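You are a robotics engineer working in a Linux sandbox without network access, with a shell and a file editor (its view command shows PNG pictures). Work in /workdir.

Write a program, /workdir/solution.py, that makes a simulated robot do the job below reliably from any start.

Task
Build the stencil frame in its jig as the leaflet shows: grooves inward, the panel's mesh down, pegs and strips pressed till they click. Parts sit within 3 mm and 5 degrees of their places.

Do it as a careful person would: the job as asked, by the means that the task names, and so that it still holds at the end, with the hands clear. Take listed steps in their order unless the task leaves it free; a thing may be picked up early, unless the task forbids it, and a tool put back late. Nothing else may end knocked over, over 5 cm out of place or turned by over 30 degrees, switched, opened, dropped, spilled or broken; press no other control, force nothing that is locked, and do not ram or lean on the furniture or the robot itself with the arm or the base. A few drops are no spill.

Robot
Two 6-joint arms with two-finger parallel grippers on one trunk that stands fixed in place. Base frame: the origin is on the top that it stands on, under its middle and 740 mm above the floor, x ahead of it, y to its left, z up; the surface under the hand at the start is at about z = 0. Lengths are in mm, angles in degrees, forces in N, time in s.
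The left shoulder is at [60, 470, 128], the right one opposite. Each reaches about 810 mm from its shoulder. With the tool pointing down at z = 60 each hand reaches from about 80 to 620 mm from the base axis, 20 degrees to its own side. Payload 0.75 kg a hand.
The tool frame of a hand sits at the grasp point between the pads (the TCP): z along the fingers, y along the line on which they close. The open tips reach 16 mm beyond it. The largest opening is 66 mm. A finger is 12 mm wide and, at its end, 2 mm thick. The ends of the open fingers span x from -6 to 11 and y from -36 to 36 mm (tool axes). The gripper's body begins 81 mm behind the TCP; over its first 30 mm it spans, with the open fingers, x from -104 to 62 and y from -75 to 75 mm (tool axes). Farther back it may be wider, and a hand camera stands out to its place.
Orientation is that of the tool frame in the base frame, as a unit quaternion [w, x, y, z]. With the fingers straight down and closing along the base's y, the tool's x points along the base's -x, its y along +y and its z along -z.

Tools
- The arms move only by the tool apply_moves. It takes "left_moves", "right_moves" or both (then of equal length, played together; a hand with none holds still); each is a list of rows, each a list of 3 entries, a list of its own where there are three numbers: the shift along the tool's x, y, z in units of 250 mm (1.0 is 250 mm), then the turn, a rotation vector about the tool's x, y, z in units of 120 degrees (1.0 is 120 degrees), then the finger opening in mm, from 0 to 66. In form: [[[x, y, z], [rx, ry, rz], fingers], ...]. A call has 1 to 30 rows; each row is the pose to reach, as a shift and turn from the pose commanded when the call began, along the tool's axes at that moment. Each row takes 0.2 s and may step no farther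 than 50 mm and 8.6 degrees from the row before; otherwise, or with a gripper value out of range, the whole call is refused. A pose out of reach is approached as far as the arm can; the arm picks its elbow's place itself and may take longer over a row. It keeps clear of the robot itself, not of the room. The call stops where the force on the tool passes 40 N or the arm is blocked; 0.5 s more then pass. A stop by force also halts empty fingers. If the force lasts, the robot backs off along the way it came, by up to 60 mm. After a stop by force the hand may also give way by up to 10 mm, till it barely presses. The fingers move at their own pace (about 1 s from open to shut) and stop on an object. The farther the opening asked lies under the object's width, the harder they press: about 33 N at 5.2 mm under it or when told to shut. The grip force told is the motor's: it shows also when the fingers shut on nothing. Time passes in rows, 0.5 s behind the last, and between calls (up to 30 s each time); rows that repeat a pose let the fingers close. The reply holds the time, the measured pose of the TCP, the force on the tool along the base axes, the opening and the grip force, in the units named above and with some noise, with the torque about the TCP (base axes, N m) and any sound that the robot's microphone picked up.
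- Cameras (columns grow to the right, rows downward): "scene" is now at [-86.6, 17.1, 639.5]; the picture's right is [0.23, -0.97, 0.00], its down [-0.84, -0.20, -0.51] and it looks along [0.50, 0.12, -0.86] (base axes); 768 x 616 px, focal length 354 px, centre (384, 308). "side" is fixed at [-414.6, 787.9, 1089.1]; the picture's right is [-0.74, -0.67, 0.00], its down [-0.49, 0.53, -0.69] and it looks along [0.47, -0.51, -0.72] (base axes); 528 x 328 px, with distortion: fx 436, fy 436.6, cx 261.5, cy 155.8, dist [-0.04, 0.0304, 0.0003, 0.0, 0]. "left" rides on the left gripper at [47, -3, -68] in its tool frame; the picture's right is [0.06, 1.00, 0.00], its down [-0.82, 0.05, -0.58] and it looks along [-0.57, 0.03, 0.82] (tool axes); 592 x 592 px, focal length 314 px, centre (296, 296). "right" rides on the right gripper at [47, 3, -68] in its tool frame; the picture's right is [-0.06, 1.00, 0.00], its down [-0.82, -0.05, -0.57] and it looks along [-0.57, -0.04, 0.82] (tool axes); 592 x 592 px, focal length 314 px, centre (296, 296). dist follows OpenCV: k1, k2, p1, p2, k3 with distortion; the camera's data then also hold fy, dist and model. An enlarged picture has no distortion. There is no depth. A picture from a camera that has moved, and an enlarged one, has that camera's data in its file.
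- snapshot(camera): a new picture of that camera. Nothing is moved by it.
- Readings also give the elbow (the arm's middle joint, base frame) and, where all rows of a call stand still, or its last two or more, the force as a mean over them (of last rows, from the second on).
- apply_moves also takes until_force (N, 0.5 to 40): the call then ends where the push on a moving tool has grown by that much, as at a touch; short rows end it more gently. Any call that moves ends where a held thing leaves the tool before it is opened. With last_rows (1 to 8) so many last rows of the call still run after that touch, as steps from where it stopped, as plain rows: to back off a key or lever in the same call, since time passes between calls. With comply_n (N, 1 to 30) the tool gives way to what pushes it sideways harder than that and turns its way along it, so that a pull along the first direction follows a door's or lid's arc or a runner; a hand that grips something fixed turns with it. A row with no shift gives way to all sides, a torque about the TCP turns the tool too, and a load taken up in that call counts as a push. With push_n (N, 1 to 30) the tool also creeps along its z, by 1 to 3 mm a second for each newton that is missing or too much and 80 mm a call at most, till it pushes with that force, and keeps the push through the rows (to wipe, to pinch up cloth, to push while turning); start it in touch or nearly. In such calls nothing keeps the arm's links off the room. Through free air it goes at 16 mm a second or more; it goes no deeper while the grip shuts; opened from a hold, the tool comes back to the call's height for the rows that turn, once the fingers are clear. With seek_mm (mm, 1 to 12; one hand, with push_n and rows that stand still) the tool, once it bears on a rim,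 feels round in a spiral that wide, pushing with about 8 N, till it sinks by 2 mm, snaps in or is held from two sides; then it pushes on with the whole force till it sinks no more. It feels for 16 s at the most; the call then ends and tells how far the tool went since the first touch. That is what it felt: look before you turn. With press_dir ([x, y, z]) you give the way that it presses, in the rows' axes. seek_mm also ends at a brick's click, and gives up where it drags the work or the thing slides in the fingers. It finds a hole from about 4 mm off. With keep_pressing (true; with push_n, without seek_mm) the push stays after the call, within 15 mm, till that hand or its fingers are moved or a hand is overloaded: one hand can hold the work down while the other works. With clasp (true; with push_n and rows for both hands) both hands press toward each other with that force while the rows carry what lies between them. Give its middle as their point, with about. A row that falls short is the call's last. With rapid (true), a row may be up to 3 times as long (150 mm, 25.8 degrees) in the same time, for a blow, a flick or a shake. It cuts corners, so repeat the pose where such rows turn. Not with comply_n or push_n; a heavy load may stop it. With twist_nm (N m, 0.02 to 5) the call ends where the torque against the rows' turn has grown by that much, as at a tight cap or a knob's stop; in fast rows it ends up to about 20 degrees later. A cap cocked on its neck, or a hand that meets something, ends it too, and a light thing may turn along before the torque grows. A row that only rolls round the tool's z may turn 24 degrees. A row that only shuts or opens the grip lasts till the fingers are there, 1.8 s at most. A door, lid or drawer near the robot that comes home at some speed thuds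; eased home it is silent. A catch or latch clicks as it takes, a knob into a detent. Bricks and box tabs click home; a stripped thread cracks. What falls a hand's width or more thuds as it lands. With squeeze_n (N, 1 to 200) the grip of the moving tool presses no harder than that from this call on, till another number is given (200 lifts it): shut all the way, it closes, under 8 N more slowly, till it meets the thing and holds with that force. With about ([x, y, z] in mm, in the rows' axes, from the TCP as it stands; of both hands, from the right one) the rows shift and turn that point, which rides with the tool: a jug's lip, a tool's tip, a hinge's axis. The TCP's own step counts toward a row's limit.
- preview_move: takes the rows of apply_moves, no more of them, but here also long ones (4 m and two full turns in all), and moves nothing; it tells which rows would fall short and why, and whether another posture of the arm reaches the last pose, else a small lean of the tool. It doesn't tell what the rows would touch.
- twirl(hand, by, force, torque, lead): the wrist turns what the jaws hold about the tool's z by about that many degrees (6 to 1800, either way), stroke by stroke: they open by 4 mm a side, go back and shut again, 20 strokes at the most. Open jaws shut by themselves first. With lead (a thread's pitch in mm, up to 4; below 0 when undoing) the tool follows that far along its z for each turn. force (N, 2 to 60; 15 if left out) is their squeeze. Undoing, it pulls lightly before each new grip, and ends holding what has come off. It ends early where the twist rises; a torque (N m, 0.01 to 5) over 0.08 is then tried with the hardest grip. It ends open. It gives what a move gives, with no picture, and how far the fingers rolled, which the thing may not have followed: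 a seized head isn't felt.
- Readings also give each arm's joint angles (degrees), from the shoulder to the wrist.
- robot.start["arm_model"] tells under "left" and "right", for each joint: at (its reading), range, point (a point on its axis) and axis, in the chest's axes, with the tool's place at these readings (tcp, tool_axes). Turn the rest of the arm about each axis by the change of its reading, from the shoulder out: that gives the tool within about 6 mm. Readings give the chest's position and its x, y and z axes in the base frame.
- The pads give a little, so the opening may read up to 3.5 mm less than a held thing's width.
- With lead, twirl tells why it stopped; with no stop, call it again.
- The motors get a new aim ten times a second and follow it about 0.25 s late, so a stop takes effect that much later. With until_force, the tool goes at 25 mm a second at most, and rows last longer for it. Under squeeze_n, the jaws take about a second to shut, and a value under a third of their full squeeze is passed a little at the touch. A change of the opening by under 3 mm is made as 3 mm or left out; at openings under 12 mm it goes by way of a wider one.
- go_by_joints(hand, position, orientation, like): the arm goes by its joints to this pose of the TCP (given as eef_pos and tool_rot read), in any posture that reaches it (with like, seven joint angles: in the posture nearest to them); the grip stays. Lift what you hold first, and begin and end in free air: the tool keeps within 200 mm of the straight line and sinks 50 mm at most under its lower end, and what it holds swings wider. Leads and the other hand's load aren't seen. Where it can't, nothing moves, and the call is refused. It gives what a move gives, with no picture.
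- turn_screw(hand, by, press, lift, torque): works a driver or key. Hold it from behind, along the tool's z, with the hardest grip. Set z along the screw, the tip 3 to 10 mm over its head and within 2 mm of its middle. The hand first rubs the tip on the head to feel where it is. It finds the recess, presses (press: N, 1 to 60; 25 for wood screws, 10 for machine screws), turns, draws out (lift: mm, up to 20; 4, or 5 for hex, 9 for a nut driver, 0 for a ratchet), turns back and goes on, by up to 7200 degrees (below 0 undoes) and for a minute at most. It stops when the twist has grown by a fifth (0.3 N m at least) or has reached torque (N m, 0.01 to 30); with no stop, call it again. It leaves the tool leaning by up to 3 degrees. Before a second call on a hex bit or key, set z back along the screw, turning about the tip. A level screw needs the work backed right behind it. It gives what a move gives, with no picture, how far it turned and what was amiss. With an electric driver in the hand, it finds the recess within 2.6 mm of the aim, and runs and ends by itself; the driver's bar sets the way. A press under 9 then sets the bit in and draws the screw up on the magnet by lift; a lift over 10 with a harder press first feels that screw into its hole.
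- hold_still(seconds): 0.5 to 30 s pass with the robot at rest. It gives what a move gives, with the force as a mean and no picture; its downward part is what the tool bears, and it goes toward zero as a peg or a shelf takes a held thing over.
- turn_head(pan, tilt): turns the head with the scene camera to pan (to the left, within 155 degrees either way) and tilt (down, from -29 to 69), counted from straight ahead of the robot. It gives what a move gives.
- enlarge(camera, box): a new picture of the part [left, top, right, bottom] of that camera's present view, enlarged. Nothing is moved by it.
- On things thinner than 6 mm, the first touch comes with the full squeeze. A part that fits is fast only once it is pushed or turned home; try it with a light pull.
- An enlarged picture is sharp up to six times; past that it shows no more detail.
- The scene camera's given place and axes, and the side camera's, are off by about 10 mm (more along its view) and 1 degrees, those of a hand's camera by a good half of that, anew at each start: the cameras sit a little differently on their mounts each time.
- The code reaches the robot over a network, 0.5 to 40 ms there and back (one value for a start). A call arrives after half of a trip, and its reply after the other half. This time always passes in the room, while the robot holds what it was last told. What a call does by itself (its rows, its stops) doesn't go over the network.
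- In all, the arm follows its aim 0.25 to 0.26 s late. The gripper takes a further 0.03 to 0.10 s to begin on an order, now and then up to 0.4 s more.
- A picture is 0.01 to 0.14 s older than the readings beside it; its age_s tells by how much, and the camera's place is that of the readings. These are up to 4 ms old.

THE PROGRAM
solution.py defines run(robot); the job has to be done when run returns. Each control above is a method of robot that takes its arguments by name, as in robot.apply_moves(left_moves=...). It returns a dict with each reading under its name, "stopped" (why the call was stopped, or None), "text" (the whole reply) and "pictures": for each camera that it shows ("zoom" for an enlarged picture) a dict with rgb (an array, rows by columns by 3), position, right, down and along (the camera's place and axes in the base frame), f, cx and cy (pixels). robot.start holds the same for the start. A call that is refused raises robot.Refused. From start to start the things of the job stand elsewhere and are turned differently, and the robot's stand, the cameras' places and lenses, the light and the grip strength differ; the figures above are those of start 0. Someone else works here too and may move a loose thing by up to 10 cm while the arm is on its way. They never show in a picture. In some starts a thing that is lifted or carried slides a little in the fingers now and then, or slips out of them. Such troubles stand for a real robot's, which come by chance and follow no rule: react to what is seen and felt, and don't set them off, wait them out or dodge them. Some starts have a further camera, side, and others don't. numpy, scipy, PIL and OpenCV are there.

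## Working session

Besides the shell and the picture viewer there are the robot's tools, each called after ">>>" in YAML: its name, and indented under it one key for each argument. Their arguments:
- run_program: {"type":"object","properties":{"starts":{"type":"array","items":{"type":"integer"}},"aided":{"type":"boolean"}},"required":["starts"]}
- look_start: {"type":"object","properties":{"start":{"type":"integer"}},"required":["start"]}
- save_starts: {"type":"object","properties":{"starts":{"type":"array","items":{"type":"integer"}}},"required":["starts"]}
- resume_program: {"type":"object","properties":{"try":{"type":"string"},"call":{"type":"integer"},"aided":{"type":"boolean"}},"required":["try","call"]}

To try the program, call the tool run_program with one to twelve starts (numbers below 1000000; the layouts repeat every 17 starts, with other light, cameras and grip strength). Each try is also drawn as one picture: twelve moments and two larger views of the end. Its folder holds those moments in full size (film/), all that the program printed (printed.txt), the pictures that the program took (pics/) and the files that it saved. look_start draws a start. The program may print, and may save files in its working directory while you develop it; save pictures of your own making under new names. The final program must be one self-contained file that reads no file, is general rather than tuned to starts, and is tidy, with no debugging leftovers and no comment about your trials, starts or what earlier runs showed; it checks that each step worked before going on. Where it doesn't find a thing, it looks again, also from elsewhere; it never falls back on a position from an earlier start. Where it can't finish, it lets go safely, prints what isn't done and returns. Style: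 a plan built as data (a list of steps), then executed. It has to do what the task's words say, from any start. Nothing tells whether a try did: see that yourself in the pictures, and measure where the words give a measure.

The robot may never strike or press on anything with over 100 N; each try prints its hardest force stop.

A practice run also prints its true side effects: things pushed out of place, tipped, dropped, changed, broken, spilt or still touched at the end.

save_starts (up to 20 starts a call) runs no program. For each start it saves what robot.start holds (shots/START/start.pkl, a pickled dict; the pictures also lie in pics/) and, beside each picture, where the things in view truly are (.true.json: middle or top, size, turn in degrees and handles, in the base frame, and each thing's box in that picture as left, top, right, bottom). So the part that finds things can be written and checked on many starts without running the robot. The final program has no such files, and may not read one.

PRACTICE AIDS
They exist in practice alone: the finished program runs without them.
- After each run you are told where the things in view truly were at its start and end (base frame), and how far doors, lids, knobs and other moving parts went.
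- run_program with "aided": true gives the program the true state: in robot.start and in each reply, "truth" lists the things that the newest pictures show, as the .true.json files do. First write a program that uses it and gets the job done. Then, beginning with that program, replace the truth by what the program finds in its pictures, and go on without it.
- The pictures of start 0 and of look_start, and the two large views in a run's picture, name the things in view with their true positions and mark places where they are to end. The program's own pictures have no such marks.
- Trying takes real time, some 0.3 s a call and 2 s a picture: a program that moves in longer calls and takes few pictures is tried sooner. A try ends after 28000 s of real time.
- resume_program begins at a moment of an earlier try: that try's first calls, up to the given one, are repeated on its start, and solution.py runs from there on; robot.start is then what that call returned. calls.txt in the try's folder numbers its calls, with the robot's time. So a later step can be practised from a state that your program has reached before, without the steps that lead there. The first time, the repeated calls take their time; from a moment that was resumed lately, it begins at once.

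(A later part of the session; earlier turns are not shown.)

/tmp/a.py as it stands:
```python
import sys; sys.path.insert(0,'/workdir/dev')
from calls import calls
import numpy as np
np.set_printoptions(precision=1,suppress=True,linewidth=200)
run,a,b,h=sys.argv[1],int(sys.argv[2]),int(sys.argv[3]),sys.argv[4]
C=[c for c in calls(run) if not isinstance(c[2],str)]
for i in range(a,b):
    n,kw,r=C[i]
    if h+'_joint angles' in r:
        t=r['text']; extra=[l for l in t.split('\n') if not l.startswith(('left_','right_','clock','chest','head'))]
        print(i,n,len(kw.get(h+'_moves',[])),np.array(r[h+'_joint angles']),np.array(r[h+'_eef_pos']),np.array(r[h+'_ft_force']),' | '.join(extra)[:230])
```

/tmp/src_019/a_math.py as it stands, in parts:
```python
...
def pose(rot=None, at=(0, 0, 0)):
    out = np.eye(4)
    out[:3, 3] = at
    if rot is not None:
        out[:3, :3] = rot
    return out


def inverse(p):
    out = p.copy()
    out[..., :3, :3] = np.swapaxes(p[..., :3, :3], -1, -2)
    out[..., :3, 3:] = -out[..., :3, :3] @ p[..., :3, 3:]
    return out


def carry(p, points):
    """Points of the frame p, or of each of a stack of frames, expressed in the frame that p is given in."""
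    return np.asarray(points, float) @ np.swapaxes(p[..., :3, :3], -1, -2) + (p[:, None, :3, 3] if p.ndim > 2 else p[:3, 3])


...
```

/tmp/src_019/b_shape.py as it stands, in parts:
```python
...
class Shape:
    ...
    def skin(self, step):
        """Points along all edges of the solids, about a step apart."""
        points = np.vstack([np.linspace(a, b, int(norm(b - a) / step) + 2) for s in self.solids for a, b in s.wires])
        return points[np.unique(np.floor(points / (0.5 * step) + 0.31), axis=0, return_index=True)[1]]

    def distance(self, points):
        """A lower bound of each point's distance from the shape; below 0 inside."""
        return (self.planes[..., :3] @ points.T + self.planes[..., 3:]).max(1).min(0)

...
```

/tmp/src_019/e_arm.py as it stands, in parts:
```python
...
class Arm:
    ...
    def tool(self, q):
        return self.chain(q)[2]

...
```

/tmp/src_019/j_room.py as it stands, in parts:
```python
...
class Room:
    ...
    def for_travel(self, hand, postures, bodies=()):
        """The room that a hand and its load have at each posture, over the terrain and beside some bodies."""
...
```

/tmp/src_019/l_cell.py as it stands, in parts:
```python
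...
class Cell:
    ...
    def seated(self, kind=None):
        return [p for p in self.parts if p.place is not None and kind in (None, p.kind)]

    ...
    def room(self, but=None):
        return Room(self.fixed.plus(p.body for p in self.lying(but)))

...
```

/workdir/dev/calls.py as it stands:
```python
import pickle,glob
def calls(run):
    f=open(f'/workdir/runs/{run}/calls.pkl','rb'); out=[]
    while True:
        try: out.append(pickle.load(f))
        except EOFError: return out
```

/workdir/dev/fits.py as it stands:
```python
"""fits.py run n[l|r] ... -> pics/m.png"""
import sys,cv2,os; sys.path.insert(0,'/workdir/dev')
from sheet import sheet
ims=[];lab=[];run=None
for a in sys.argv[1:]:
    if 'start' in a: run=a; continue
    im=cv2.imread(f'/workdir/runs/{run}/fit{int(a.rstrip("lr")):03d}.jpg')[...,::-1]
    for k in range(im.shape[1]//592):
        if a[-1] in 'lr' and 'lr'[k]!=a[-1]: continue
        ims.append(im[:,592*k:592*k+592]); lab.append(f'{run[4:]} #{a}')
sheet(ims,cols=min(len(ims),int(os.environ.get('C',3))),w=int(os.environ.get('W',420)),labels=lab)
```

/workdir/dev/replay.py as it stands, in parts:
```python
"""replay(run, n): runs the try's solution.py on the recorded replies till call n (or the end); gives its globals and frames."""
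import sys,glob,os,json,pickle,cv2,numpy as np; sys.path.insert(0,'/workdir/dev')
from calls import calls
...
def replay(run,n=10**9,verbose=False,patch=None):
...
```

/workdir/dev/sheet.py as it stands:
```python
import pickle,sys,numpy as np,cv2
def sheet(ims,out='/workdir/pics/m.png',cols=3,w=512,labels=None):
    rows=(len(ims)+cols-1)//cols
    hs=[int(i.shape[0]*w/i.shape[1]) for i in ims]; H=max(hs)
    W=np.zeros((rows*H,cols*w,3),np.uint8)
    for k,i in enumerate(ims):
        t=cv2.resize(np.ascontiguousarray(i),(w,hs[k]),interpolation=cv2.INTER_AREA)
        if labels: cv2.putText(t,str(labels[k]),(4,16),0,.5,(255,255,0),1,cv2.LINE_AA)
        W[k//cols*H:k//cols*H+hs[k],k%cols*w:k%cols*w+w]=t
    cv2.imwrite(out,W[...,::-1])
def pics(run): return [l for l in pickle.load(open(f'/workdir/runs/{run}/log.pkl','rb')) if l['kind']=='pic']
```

View /workdir/pics/m.png

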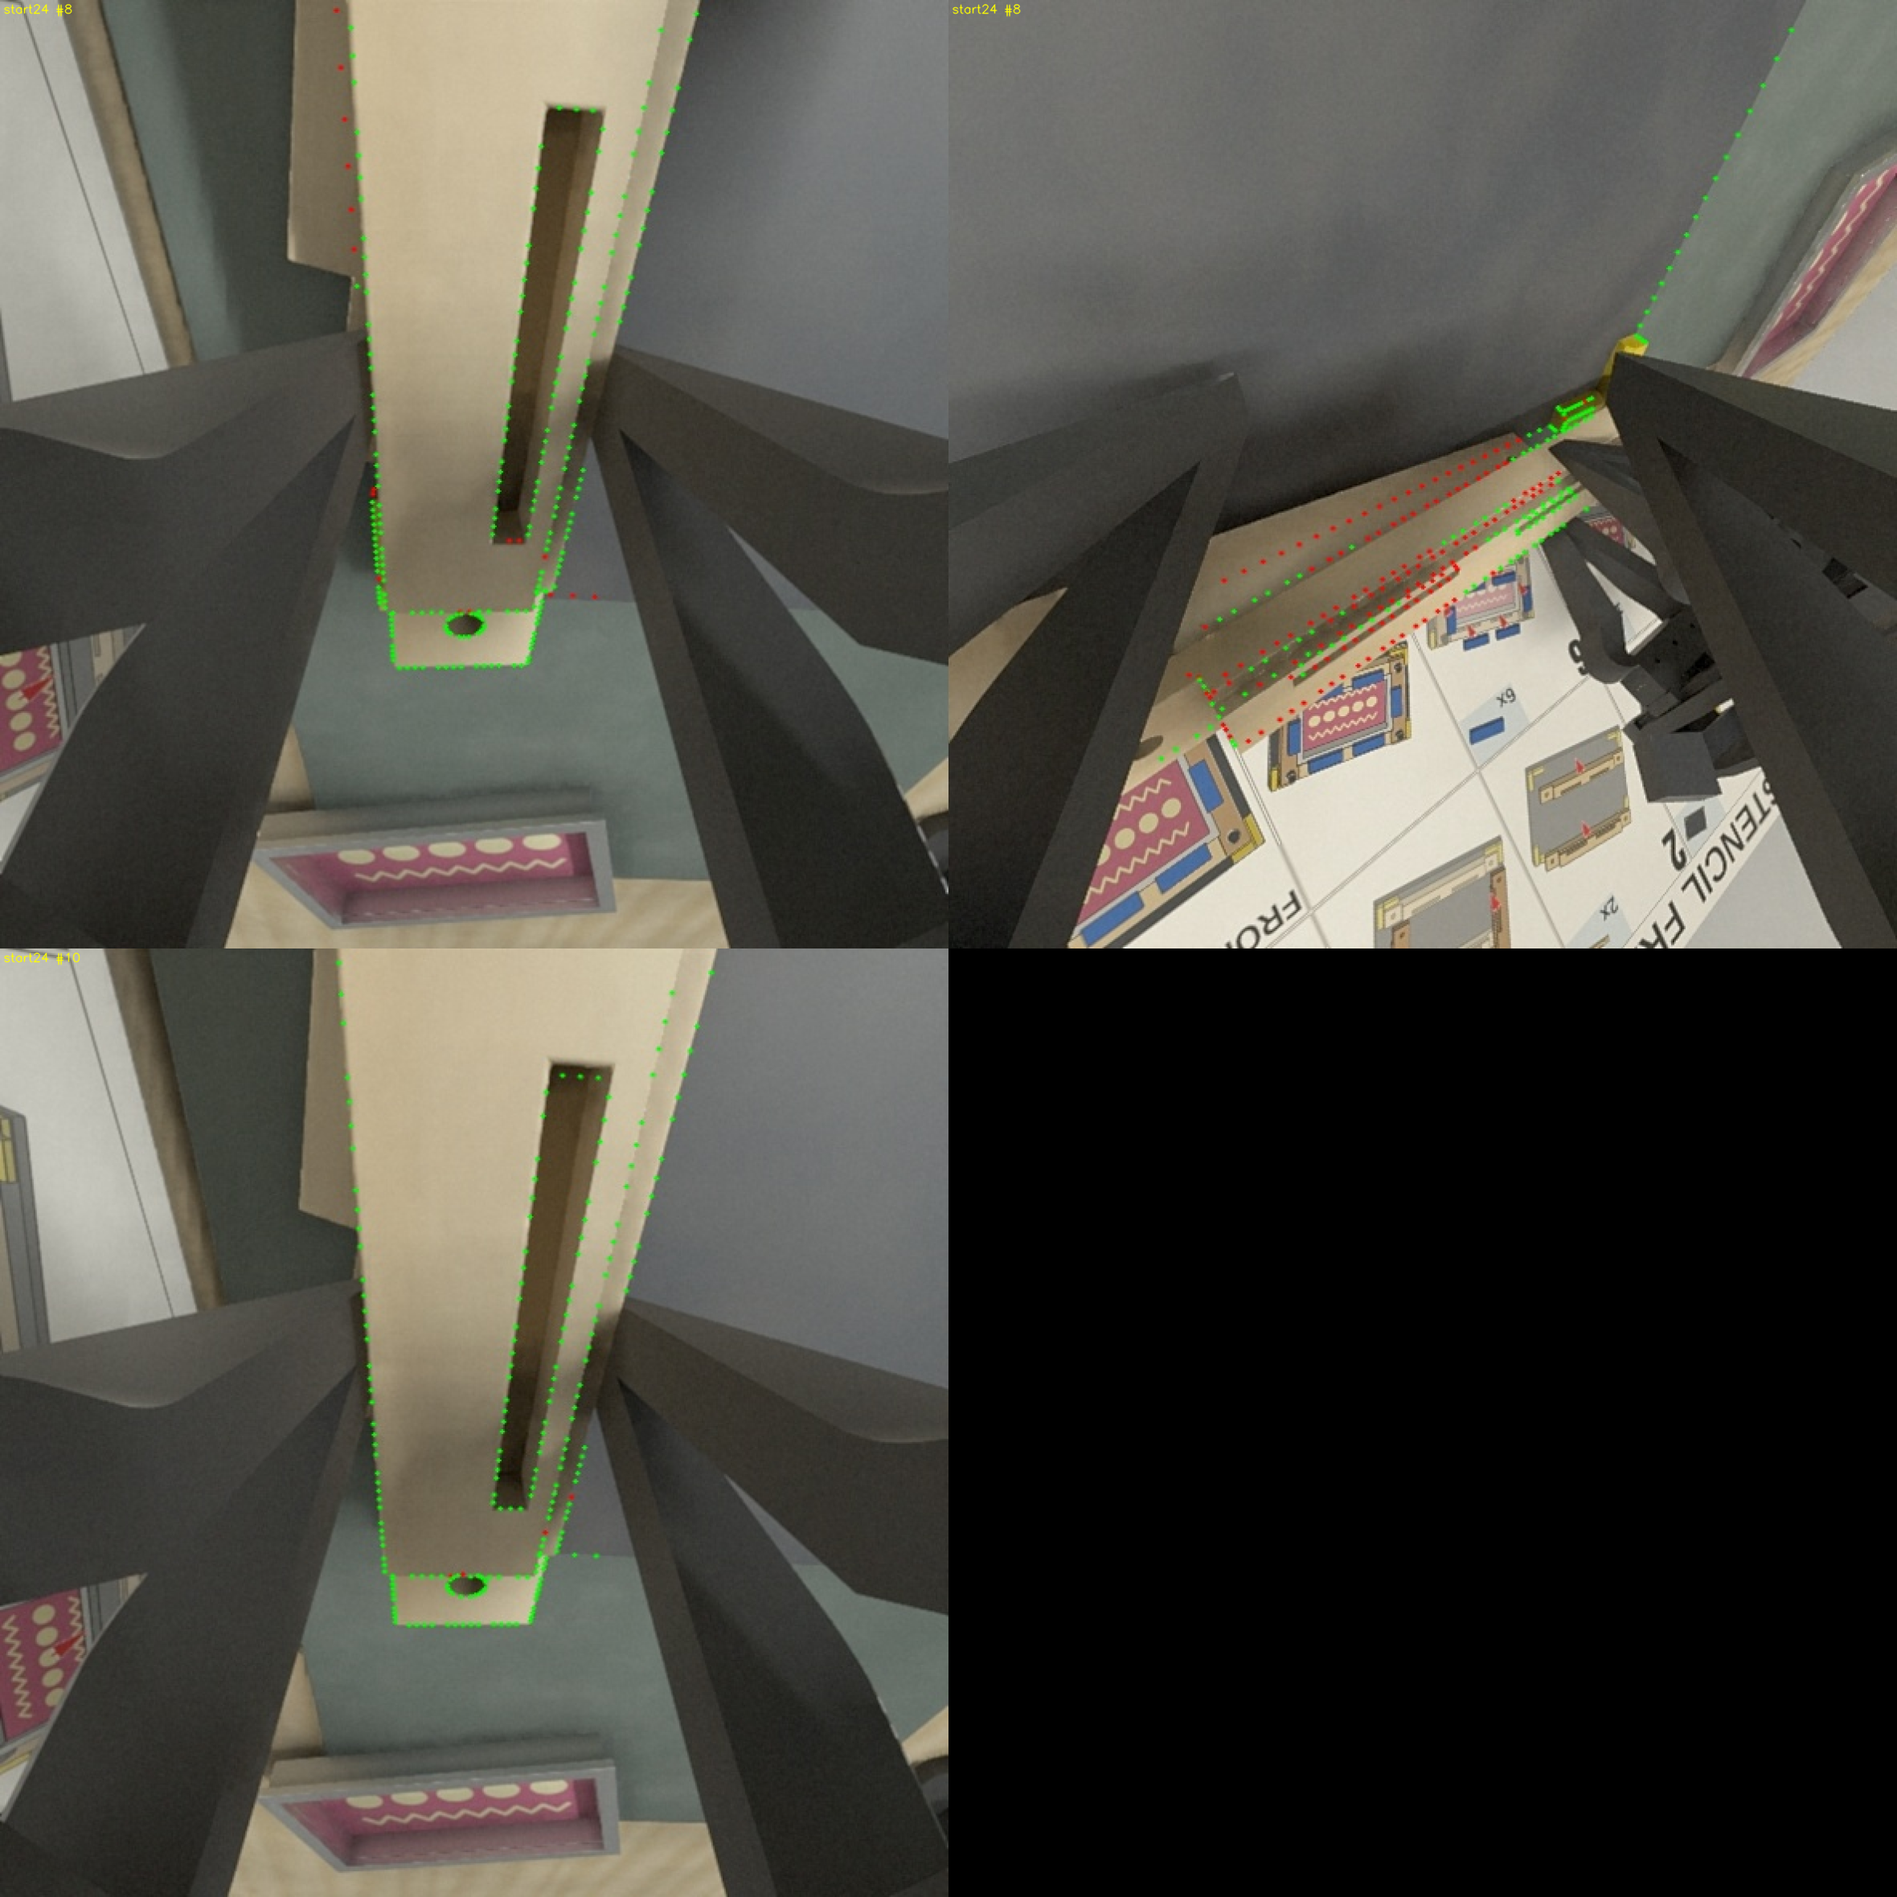

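```bash
cd /workdir && C=4 W=400 python3 dev/fits.py 019_start24 5 6 7; cat > /tmp/c.py <<'E'
import sys; sys.path.insert(0,'/workdir/dev')
from replay import *
np.set_printoptions(precision=1,suppress=True,linewidth=200)
G,F=replay('019_start24',92)
globals().update({k:v for k,v in G.items() if k not in('run','calls')})
t=F['travel']; cell=t['self']; hand=t['hand']; rows=t['rows']
tools=hand.arm.tool(rows); load=carry(tools@inverse(hand.grip),hand.held.shape.skin(5))
b=cell.seated()[0]; print(b.pose[:3,3])
for i,(tl,l) in enumerate(zip(tools,load)):
    if i%3==0: print(i,tl[:3,3],'low',l[:,2].min().round(1),'dist',b.shape.distance(carry(inverse(b.pose),l)).min().round(1),(tl@inverse(hand.grip))[2,:3].round(2))
E
OMP_NUM_THREADS=1 python3 /tmp/c.py
```

```text
[ -0.05 -83.51  33.  ]
0 [-255.73 -180.28   65.73] low 39.9 dist 67.3 [-0.03  0.22  0.98]
3 [-239.05 -167.06   85.31] low 61.0 dist 42.0 [0.01 0.21 0.98]
6 [-222.54 -153.22  105.06] low 74.5 dist 49.2 [0.04 0.19 0.98]
9 [-206.29 -138.78  124.92] low 89.1 dist 62.6 [0.07 0.17 0.98]
12 [-190.39 -123.79  133.44] low 93.5 dist 70.3 [0.1  0.15 0.98]
15 [-174.92 -108.31  113.49] low 70.6 dist 51.7 [0.11 0.12 0.99]
18 [-159.98  -92.38   93.57] low 49.1 dist 33.8 [0.13 0.09 0.99]
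21 [-145.64  -76.08   76.23] low 31.4 dist 17.1 [0.13 0.06 0.99]
24 [-132.    -59.47   77.11] low 33.1 dist 16.4 [0.13 0.03 0.99]
27 [-119.12  -42.63   88.3 ] low 46.2 dist 16.1 [0.12 0.01 0.99]
30 [-107.08  -25.63   90.1 ] low 50.4 dist 16.6 [ 0.11 -0.01  0.99]
33 [-95.97  -8.58  90.34] low 53.4 dist 16.1 [ 0.09 -0.03  1.  ]
36 [-85.83   8.45  90.94] low 57.3 dist 16.2 [ 0.07 -0.03  1.  ]
39 [-76.75  25.34  90.06] low 60.0 dist 17.0 [ 0.05 -0.04  1.  ]
42 [-68.78  42.    84.83] low 58.2 dist 15.2 [ 0.03 -0.03  1.  ]
45 [-61.96  58.32  75.35] low 51.8 dist 52.1 [ 0.02 -0.02  1.  ]
48 [-56.34  74.19  76.49] low 55.3 dist 102.4 [ 0.   -0.01  1.  ]
51 [-53.57  83.44  77.15] low 57.0 dist 132.5 [-0. -0.  1.]
```

View /workdir/pics/m.png

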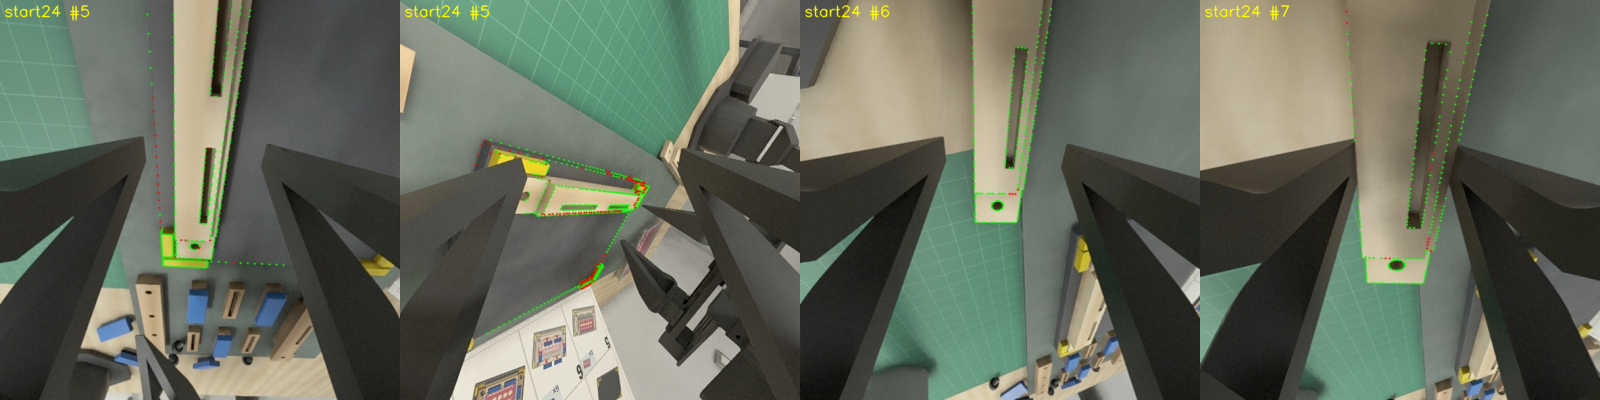

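```bash
cd /workdir && grep -v "^    there\|^    board" runs/019_start21/out.txt | cut -c1-190 | sed -n '/STEP seat short bar 1/,$p' | head -64
```

```text
STEP seat short bar 1 115 209.9
  pick short bar [295.03  78.03  19.  ] tilt 0.51 cost 2.8 [('right', 34.0, 48.0, 1)]
    lying short bar [-0.18  0.37 -0.08  1.    0.06  0.02] 0.94 #11@119
    reach 0.88 [ 0.65 -0.59 -0.57 -0.04  0.01  0.1 ]
    close 34 33.4 32.9
    fit [-0.83 -0.1   0.54  1.62 -0.23  0.06] [(220, 0.86)] cam 0.0 #12@127
  plan right 1.4 1.4 0 [('right', 33.4, 2)]
    fit [ 0.05 -0.03  0.03 -0.08 -0.02 -0.02] [(220, 0.94), (220, 0.73)] cam 0.36 #13@134
    hover 0.73 [ 0.36 -0.06 -0.38 -0.19 -0.08 -0.06]
    enter -5.23 [ 1.14 -0.74  4.77 -0.53 -0.5  -0.05] [ 1.23 -0.83]
    fit [-0.07 -0.04 -0.01  0.24  0.02  0.01] [(220, 0.95), (220, 0.76)] cam 0.24 #14@141
    level 1.47
    lay 1.05 [-0.23  0.06  1.05 -0.06 -0.29 -0.07]
    fit [ 0.01  0.36  0.02 -0.43  0.05 -0.21] [(220, 0.93), (220, 0.78)] cam 0.34 #15@149
    seated 0.81 0.23 [-0.36  0.01  0.02 -0.05 -0.43 -0.21]
STEP seat short bar 2 149 262.4
  pick short bar [258.96 215.21  14.79] tilt 4.45 cost 9.36 [('right', 34.0, 48.0, 26), ('left', 34.0, 46.0, 6)]
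    lying short bar [-0.03 -0.09  0.66  0.39 -0.33 -0.06] 0.88 #16@154
    reach 0.98 [-0.54  0.62  0.98 -0.41  1.41  0.72]
    close 34 33.4 33.1
    fit [-0.12  0.09  0.07 -2.03  0.04  0.12] [(220, 0.85)] cam 0.0 #17@161
  plan right inf 6.5 1 [('right', 33.4, 30), ('left', 34.0, 15)]
  STOP 163 stopped in row 18 (right hand): the arm was blocked; the commanded pose is now the measured one
TROUBLE seat short bar 2 the short bar has slipped in the fingers 163 [('fit_part', 2318), ('bring', 2300), ('hand_over', 2150), ('travel', 1624), ('follow', 819), ('send', 808)]
  survey 2 [('panel', [-298, 125, 19], 0.88), ('strip', [428, -188, 8], 0.86), ('strip', [385, 153, 17], 0.85), ('strip', [235, -77, 23], 0.79), ('strip', [328, -55, 18], 0.69), ('strip', [4
STEP seat short bar 1 172 301.8
  pick short bar [117.29 -36.02  45.67] tilt 1.43 cost 2.8 [('right', 34.0, 48.0, 1)]
    lying short bar [-0.89 -3.98  6.52 -1.01 -0.61 -0.56] 0.88 #18@174
  pick short bar [116.4  -40.01  52.19] tilt 0.61 cost 2.8 [('right', 34.0, 48.0, 1)]
    lying short bar [ 0.79 -2.08 -1.29  0.34 -1.22  0.01] 0.76 #19@176
    reach 0.52 [ 0.01 -0.17  0.52  0.31  0.15 -0.23]
    close 34 33.4 33.4
    fit [-1.53 -0.09 -1.37 -1.51  0.17 -0.2 ] [(220, 0.9)] cam 0.38 #20@182
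  plan right 1.4 1.4 0 [('right', 33.4, 2)]
    fit [ 0.09  0.1  -0.25 -0.13 -0.24  0.02] [(220, 0.89), (220, 0.71)] cam 0.82 #21@189
    hover 4.93 [-1.58  1.89  5.61  0.09  0.18  0.09]
    enter 8.42 [-1.98  2.34 18.42  0.25  0.38  0.09] [-2.04  2.39]
    fit [-0.26 -0.1  -1.65 -0.23 -0.11  0.28] [(220, 0.87), (220, 0.73)] cam 0.74 #22@204
  STOP 209 stopped in row 2 (right hand): the force on the tool passed its limit at 40 N (the readings are
    hover inf [-1.34  1.51  7.52  0.18  0.35 -0.02]
    enter 10.3 [-1.61  2.05 20.3   0.34  0.51 -0.13] [-1.71  2.11]
TROUBLE seat short bar 1 something is in the way of a short bar 211 [('fit_part', 2318), ('bring', 2299), ('seat', 2260)]
    fit [-0.12 -0.07  0.1   0.79 -0.36  0.01] [(220, 0.89)] cam 0.32 #23@214
  set down short bar [ -30.8  -177.82   20.5 ] [-0. -0.  1.]
  STOP 216 stopped in row 18 (right hand): the arm was blocked; the commanded pose is now the measured one
  survey 2 [('panel', [-298, 125, 19], 0.88), ('strip', [428, -188, 8], 0.86), ('strip', [385, 153, 17], 0.85), ('strip', [235, -77, 23], 0.79), ('strip', [328, -55, 18], 0.69), ('strip', [4
STEP seat short bar 1 228 391.6
  pick short bar [111.15  -1.66  32.95] tilt 0.99 cost 5.41 [('left', 34.0, 48.0, 15)]
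    lying short bar [ 0.1  -0.19 -0.04 -0.22  2.02  0.  ] 0.83 #24@231
  pick short bar [111.25  -1.85  32.9 ] tilt 1.05 cost 6.23 [('left', 34.0, 48.0, 30)]
    lying short bar [-0.11  0.62  0.29  0.21  0.74 -0.06] 0.84 #25@234
  pick short bar [111.14  -1.23  33.19] tilt 1.79 cost 6.57 [('left', 34.0, 48.0, 30)]
    lying short bar [-0.07 -0.16 -0.05 -0.12  0.27  0.02] 0.84 #26@236
    reach 1.36 [-1.06 -0.67 -1.36  0.34 -0.04 -0.09]
    close 34 33.4 32.8
    fit [-1.02  0.13  0.59 -1.23 -0.08 -0.89] [(220, 0.91)] cam 0.09 #27@248
  plan left 2.68 2.68 1 [('left', 33.4, 30)]
    fit [0.24 0.01 0.06 0.18 1.5  0.26] [(220, 0.91), (220, 0.84)] cam 0.6 #28@258
    hover 1.17 [ 0.24 -0.53  0.96  0.09 -0.41  0.21]
    enter -6.01 [-0.52 -0.28  3.99 -0.04  0.16  0.22] [-0.57 -0.29]
    fit [ 0.11  0.   -0.01  0.31  1.38  0.22] [(220, 0.92), (220, 0.82)] cam 0.62 #29@273
    level 5.68
    fit [-0.1   0.02 -0.01 -0.03  0.02 -0.08] [(220, 0.92), (220, 0.74)] cam 0.63 #30@276
    hover 1.42 [-0.69  0.15  0.11  0.12 -0.33  0.05]
```

View /workdir/runs/019_start21/film.png

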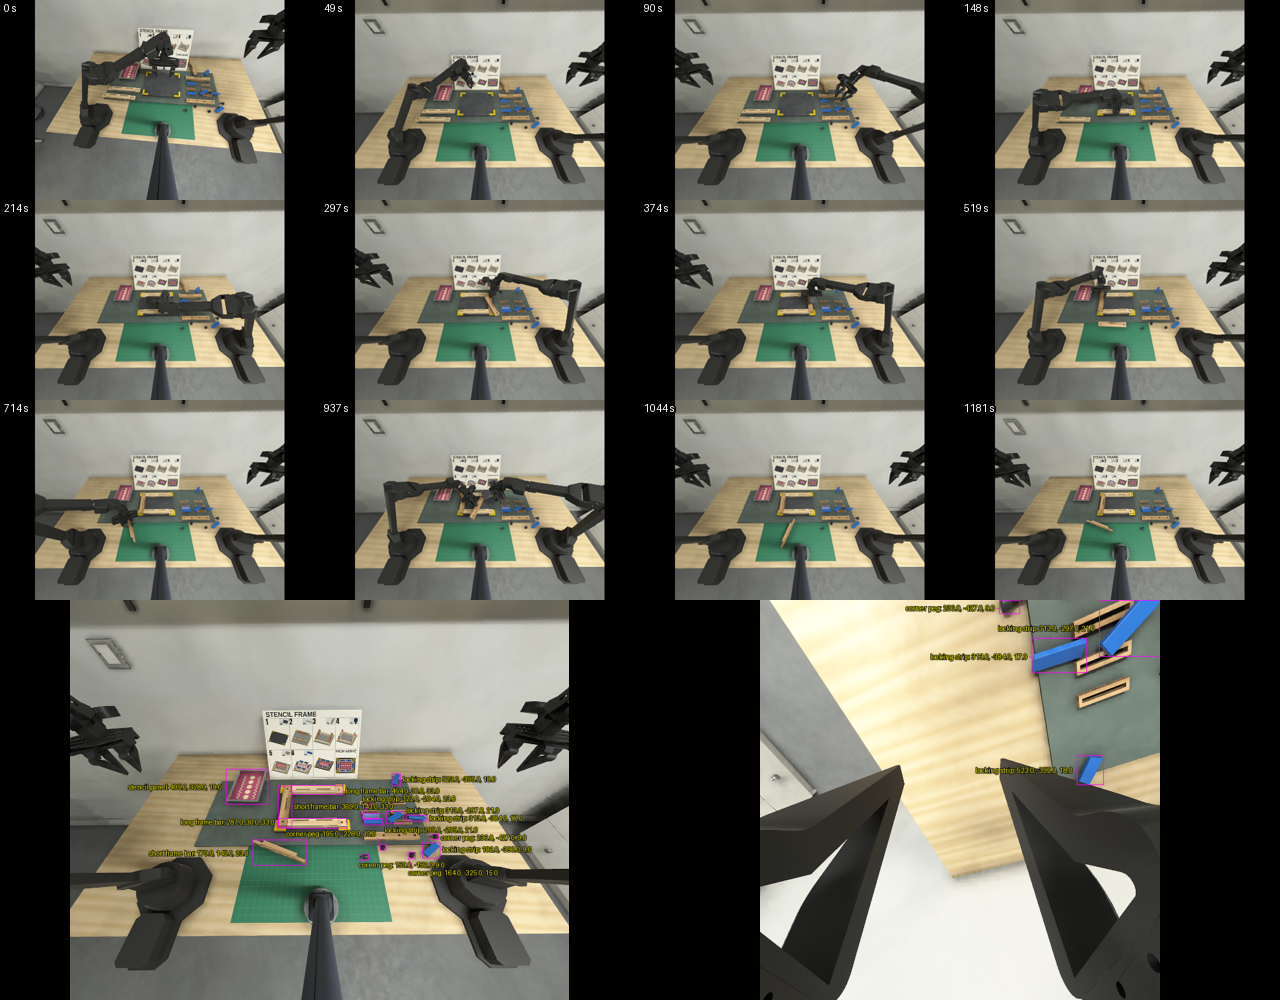

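```bash
cd /workdir && python3 /tmp/a.py 019_start21 160 166 right | sed 's/right joints allow.*//' | cut -c1-330;  python3 /tmp/a.py 019_start21 214 219 right | sed 's/right joints allow.*//' | cut -c1-200; cat > /tmp/c.py <<'E'
import sys; sys.path.insert(0,'/workdir/dev')
from replay import *
np.set_printoptions(precision=1,suppress=True,linewidth=200)
G,F=replay(sys.argv[1],int(sys.argv[2]))
globals().update({k:v for k,v in G.items() if k not in('run','calls')})
t=F['travel']; cell=t['self']; hand=t['hand']; rows=t['rows']
tools=hand.arm.tool(rows); room=cell.room().for_travel(hand,rows)
for i,(tl,q) in enumerate(zip(tools,rows)):
    if i%int(sys.argv[3])==0: print(i,tl[:3,3],q,room[i].round(1),(tl@inverse(hand.grip))[2,:3].round(2))
E
OMP_NUM_THREADS=1 python3 /tmp/c.py 019_start21 161 3; grep -n "TROUBLE\|STOP\|pick\|set down\|survey" runs/019_start21/out.txt | tail -42 | cut -c1-170 | head -30
```

```text
160 apply_moves 6 [  27.2   27.3    0.    89.1   -7.5   37.6 -162.1] [ 553.7 -233.9   55.1] [-1.9 -1.1 -8.2] 
162 apply_moves 21 [ 36.8  27.3   0.   83.5   7.4  53.7 -87.3] [ 467.8 -138.9   69.5] [-11.1  -9.2  -1.5] 
163 apply_moves 21 [ 43.   28.6   0.   79.7  16.9  63.5 -32.1] [398.7 -83.1  78.2] [4.  3.4 1.7] 
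164 apply_moves 5 [ 42.9  28.6   0.   79.7  16.7  63.4 -32.5] [400.3 -84.1  78. ] [3.8 4.1 1.4] 
165 go_by_joints 0 [ 42.9  28.6   0.   79.7  16.6  63.4 -32.4] [400.4 -84.4  77.9] [-1.2 -1.9 -2.2] stops so far: 1
215 go_by_joints 0 [  51.2   31.1    0.    77.5    0.9   68.7 -131.6] [370.7 -79.1  58.4] [-5.2 -6.  16.5] stops so far: 2, the hardest at 40 N
216 apply_moves 21 [ 60.3  41.8   0.   59.5  -3.4  79.1 -54.1] [336.   -8.9  54. ] [ 8.7 18.8  6.7] 
217 go_by_joints 0 [ 60.3  41.8   0.   59.5  -3.3  79.  -54.2] [336.1  -9.   54. ] [ 3.1  3.5 12.7] stops so far: 3, the hardest at 40 N
218 apply_moves 11 [ 76.9  48.1   0.   54.   -1.9  81.5 -13.3] [189.3  58.5  21.8] [ 1.6 14.8 15.5] 
0 [262.73 182.7   56.02] [  27.47   27.24   88.83   -7.03   38.26 -160.32] -208.7 [-0.08  0.03  1.  ]
3 [248.65 171.55  56.79] [  28.87   27.23   88.13   -4.82   40.49 -149.52] 20.5 [-0.13  0.13  0.98]
6 [234.56 159.75  58.86] [  30.28   27.15   87.35   -2.63   42.89 -138.64] -110.9 [-0.21  0.2   0.96]
9 [220.49 147.3   60.97] [  31.69   27.11   86.57   -0.47   45.26 -127.64] -107.5 [-0.29  0.25  0.92]
12 [206.49 134.2   63.1 ] [  33.12   27.1    85.8     1.67   47.6  -116.53] -80.8 [-0.39  0.28  0.88]
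15 [192.59 120.45  65.26] [  34.55   27.12   85.05    3.81   49.89 -105.34] -49.3 [-0.48  0.27  0.83]
18 [178.84 106.06  67.44] [ 35.99  27.18  84.31   5.96  52.13 -94.06] -26.8 [-0.56  0.24  0.79]
21 [165.3   91.04  69.64] [ 37.44  27.27  83.59   8.12  54.32 -82.71] -32.8 [-0.64  0.18  0.75]
24 [152.01  75.4   71.86] [ 38.89  27.39  82.91  10.3   56.45 -71.3 ] -35.9 [-0.69  0.1   0.72]
27 [139.02  59.17  74.11] [ 40.35  27.55  82.25  12.5   58.51 -59.82] -35.8 [-0.72  0.    0.7 ]
30 [126.38  42.37  76.36] [ 41.82  27.74  81.63  14.74  60.51 -48.31] -60.9 [-0.72 -0.1   0.69]
33 [114.15  25.02  78.64] [ 43.3   27.96  81.05  17.01  62.44 -36.75] -57.2 [-0.7  -0.2   0.69]
36 [102.37   7.16  80.92] [ 44.78  28.21  80.52  19.31  64.3  -25.17] -32.8 [-0.64 -0.3   0.71]
39 [ 91.12 -11.18  83.21] [ 46.28  28.5   80.03  21.65  66.09 -13.57] -34.9 [-0.57 -0.37  0.73]
42 [ 80.42 -29.95  85.51] [47.77 28.82 79.58 24.03 67.82 -1.97] -24.7 [-0.47 -0.43  0.77]
45 [ 70.34 -49.11  87.82] [49.28 29.17 79.19 26.43 69.49  9.64] -6.1 [-0.36 -0.45  0.82]
48 [ 60.93 -68.61  90.12] [50.79 29.55 78.84 28.87 71.1  21.23] 11.7 [-0.24 -0.45  0.86]
51 [ 52.23 -88.39  92.42] [52.31 29.97 78.54 31.33 72.66 32.8 ] 23.4 [-0.12 -0.4   0.91]
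54 [  44.27 -108.39   94.71] [53.83 30.42 78.29 33.82 74.18 44.33] 29.2 [-0.01 -0.32  0.95]
57 [  37.11 -128.54   97.  ] [55.36 30.9  78.08 36.32 75.67 55.84] 30.1 [ 0.08 -0.22  0.97]
60 [  30.78 -148.79   99.27] [56.9  31.42 77.91 38.82 77.13 67.29] 36.8 [ 0.15 -0.08  0.98]
124:  pick short bar [111.14  -1.23  33.19] tilt 1.79 cost 6.57 [('left', 34.0, 48.0, 30)]
144:  pick short bar [-114.64   -1.44   32.73] tilt 0.16 cost 5.91 [('left', 34.0, 48.0, 30)]
150:TROUBLE seat short bar 1 the right arm found no clear way 327 [('fit_part', 2318), ('bring', 2299), ('seat', 2229), ('travel', 1627)]
152:  set down short bar [-198.34 -212.15   20.5 ] [-0.  0.  1.]
169:  survey 2 [('panel', [-298, 125, 19], 0.88), ('strip', [428, -188, 8], 0.86), ('strip', [385, 153, 17], 0.85), ('strip', [235, -77, 23], 0.79), ('strip', [328, -55, 
171:  pick short bar [-190.46 -215.88   14.47] tilt 4.49 cost 2.82 [('left', 34.0, 48.0, 4)]
174:TROUBLE seat short bar 1 something is in the way of the fingers 355 [('fit_part', 2313), ('pick_up', 2135), ('reach_for', 2078)]
191:  survey 2 [('panel', [-298, 125, 19], 0.88), ('strip', [428, -188, 8], 0.86), ('strip', [385, 153, 17], 0.85), ('strip', [235, -77, 23], 0.79), ('strip', [328, -55, 
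193:  pick short bar [ -27.54 -181.41   15.74] tilt 21.58 cost 4.82 [('left', 34.0, 44.0, 22)]
213:  pick short bar [-190.07 -216.36   15.05] tilt 4.36 cost 6.57 [('left', 34.0, 48.0, 34)]
219:  STOP 431 stopped in row 4 (left hand): the held thing left the tool; the commanded pose is now the measu
220:TROUBLE seat short bar 2 the short bar has slipped in the fingers 431 [('fit_part', 2318), ('bring', 2299), ('seat', 2223), ('travel', 1624), ('follow', 819), ('send'
236:  survey 3 [('panel', [-298, 125, 19], 0.88), ('strip', [428, -188, 8], 0.86), ('strip', [385, 153, 17], 0.85), ('strip', [235, -77, 23], 0.79), ('strip', [328, -55, 
238:  pick short bar [-164.62 -222.2    22.41] tilt 88.75 cost 8.1 [('left', 20.0, 34.0, 12), ('right', 34.0, 46.0, 33)]
244:TROUBLE seat short bar 2 the right arm found no clear way 460 [('fit_part', 2318), ('bring', 2300), ('hand_over', 2152), ('travel', 1627)]
246:  set down short bar [  -8.49 -249.22   18.5 ] [-0.  1.  0.]
263:  survey 3 [('panel', [-298, 125, 19], 0.88), ('strip', [429, -188, 7], 0.86), ('strip', [385, 153, 17], 0.85), ('strip', [235, -77, 23], 0.79), ('strip', [328, -55, 
265:  pick short bar [ -10.14 -242.63   18.25] tilt 90.7 cost 8.19 [('left', 20.0, 34.0, 14), ('right', 34.0, 46.0, 44)]
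271:TROUBLE seat short bar 2 the right arm found no clear way 498 [('fit_part', 2318), ('bring', 2300), ('hand_over', 2152), ('travel', 1627)]
273:  set down short bar [  58.65 -206.78   27.5 ] [-0.  1.  0.]
290:  survey 3 [('panel', [-298, 125, 19], 0.88), ('strip', [429, -188, 7], 0.86), ('strip', [385, 153, 17], 0.85), ('strip', [235, -77, 23], 0.79), ('strip', [328, -55, 
292:  pick short bar [  57.67 -205.97   24.13] tilt 89.76 cost 8.17 [('left', 20.0, 34.0, 15), ('right', 34.0, 46.0, 44)]
294:  pick short bar [  57.29 -206.7    21.54] tilt 83.2 cost 8.13 [('left', 20.0, 34.0, 14), ('right', 34.0, 46.0, 23)]
296:  pick short bar [  58.3  -206.39   22.31] tilt 86.46 cost 8.12 [('left', 20.0, 34.0, 12), ('right', 34.0, 46.0, 44)]
302:TROUBLE seat short bar 2 the right arm found no clear way 539 [('fit_part', 2318), ('bring', 2300), ('hand_over', 2152), ('travel', 1627)]
304:  set down short bar [ -19.51 -234.23   18.5 ] [-0.  1.  0.]
321:  survey 3 [('panel', [-298, 125, 19], 0.88), ('strip', [429, -188, 7], 0.86), ('strip', [385, 153, 17], 0.85), ('strip', [235, -77, 23], 0.79), ('strip', [328, -55, 
323:  pick short bar [ -18.04 -234.8    17.84] tilt 89.83 cost 8.16 [('left', 20.0, 34.0, 15), ('right', 34.0, 46.0, 33)]
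329:TROUBLE seat short bar 2 the right arm found no clear way 573 [('fit_part', 2318), ('bring', 2300), ('hand_over', 2152), ('travel', 1627)]
331:  set down short bar [   3.34 -190.35   27.5 ] [0. 1. 0.]
```

```bash
cd /workdir
grep -n "STOP\|TROUBLE\|board\|calibrated" runs/019_start25/out.txt | cut -c1-150 | head -48
```

```text
4:  calibrated left 1
5:  calibrated left 4
6:  calibrated left 4
7:  calibrated left 0
8:TROUBLE calibrate the left arm the left camera cannot make out the jig 31 [('calibrate', 1807)]
9:    board 0.82 [-0.02  0.02 -0.  ]
27:  calibrated left 4
28:  calibrated left 9
29:  calibrated left 8
30:  calibrated left 8
32:  calibrated right 9
33:  calibrated right 9
34:  calibrated right 9
35:  calibrated right 9
178:TROUBLE seat peg 3 something is in the way of the fingers 409 [('fit_part', 2313), ('pick_up', 2135), ('reach_for', 2078)]
179:    board 0.85 [0.07 0.05 0.  ]
195:TROUBLE seat peg 3 the fingers missed a peg 428 [('fit_part', 2313), ('pick_up', 2137), ('close_on', 2086)]
196:    board 0.85 [0.08 0.04 0.  ]
423:  STOP 860 stopped in row 3 (left hand): the force on the tool passed its limit at 40 N (the readings are 
434:  STOP 873 stopped in row 4 (left hand): the force on the tool passed its limit at 40 N (the readings are 
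445:  STOP 885 stopped in row 3 (left hand): the force on the tool passed its limit at 40 N (the readings are 
456:  STOP 902 stopped in row 3 (left hand): the force on the tool passed its limit at 40 N (the readings are 
467:  STOP 915 stopped in row 2 (left hand): the force on the tool passed its limit at 40 N (the readings are 
478:  STOP 930 stopped in row 2 (left hand): the force on the tool passed its limit at 40 N (the readings are 
489:  STOP 943 stopped in row 2 (left hand): the force on the tool passed its limit at 40 N (the readings are 
500:  STOP 959 stopped in row 2 (left hand): the force on the tool passed its limit at 40 N (the readings are 
502:TROUBLE seat strip 6 a strip will not go in 961 [('fit_part', 2318), ('bring', 2299), ('seat', 2263)]
505:    board 0.58 [-0.14  0.08 -0.01]
523:  STOP 1005 stopped in row 4 (left hand): the force on the tool passed its limit at 40 N (the readings are 
534:  STOP 1019 stopped in row 2 (left hand): the force on the tool passed its limit at 40 N (the readings are 
545:  STOP 1032 stopped in row 3 (left hand): the force on the tool passed its limit at 40 N (the readings are 
562:TROUBLE press strip 6 till it clicks a strip has not clicked 1057 [('press_part', 2363)]
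563:    board 0.57 [-0.15  0.09 -0.01]
573:TROUBLE seat strip 6 a strip is no longer where it was 1071 [('fit_part', 2313), ('pick_up', 2125), ('watch_lying', 2034)]
574:    board 0.57 [-0.15  0.1  -0.01]
585:TROUBLE seat strip 6 a strip cannot be made out 1090 [('fit_part', 2313), ('pick_up', 2133)]
586:    board 0.57 [-0.13  0.1  -0.01]
592:TROUBLE seat strip 6 a strip is no longer where it was 1099 [('fit_part', 2313), ('pick_up', 2125), ('watch_lying', 2034)]
593:    board 0.57 [-0.14  0.1  -0.01]
598:TROUBLE seat strip 6 a strip is no longer where it was 1108 [('fit_part', 2313), ('pick_up', 2125), ('watch_lying', 2034)]
599:    board 0.57 [-0.14  0.08 -0.01]
604:TROUBLE seat strip 6 a strip is no longer where it was 1117 [('fit_part', 2313), ('pick_up', 2125), ('watch_lying', 2034)]
605:    board 0.57 [-0.14  0.09 -0.01]
608:TROUBLE seat strip 6 there is no way to take a strip 1124 [('fit_part', 2310), ('next_part', 1896)]
609:    board 0.58 [-0.13  0.11 -0.01]
613:TROUBLE seat strip 6 there is no way to take a strip 1130 [('fit_part', 2310), ('next_part', 1896)]
```

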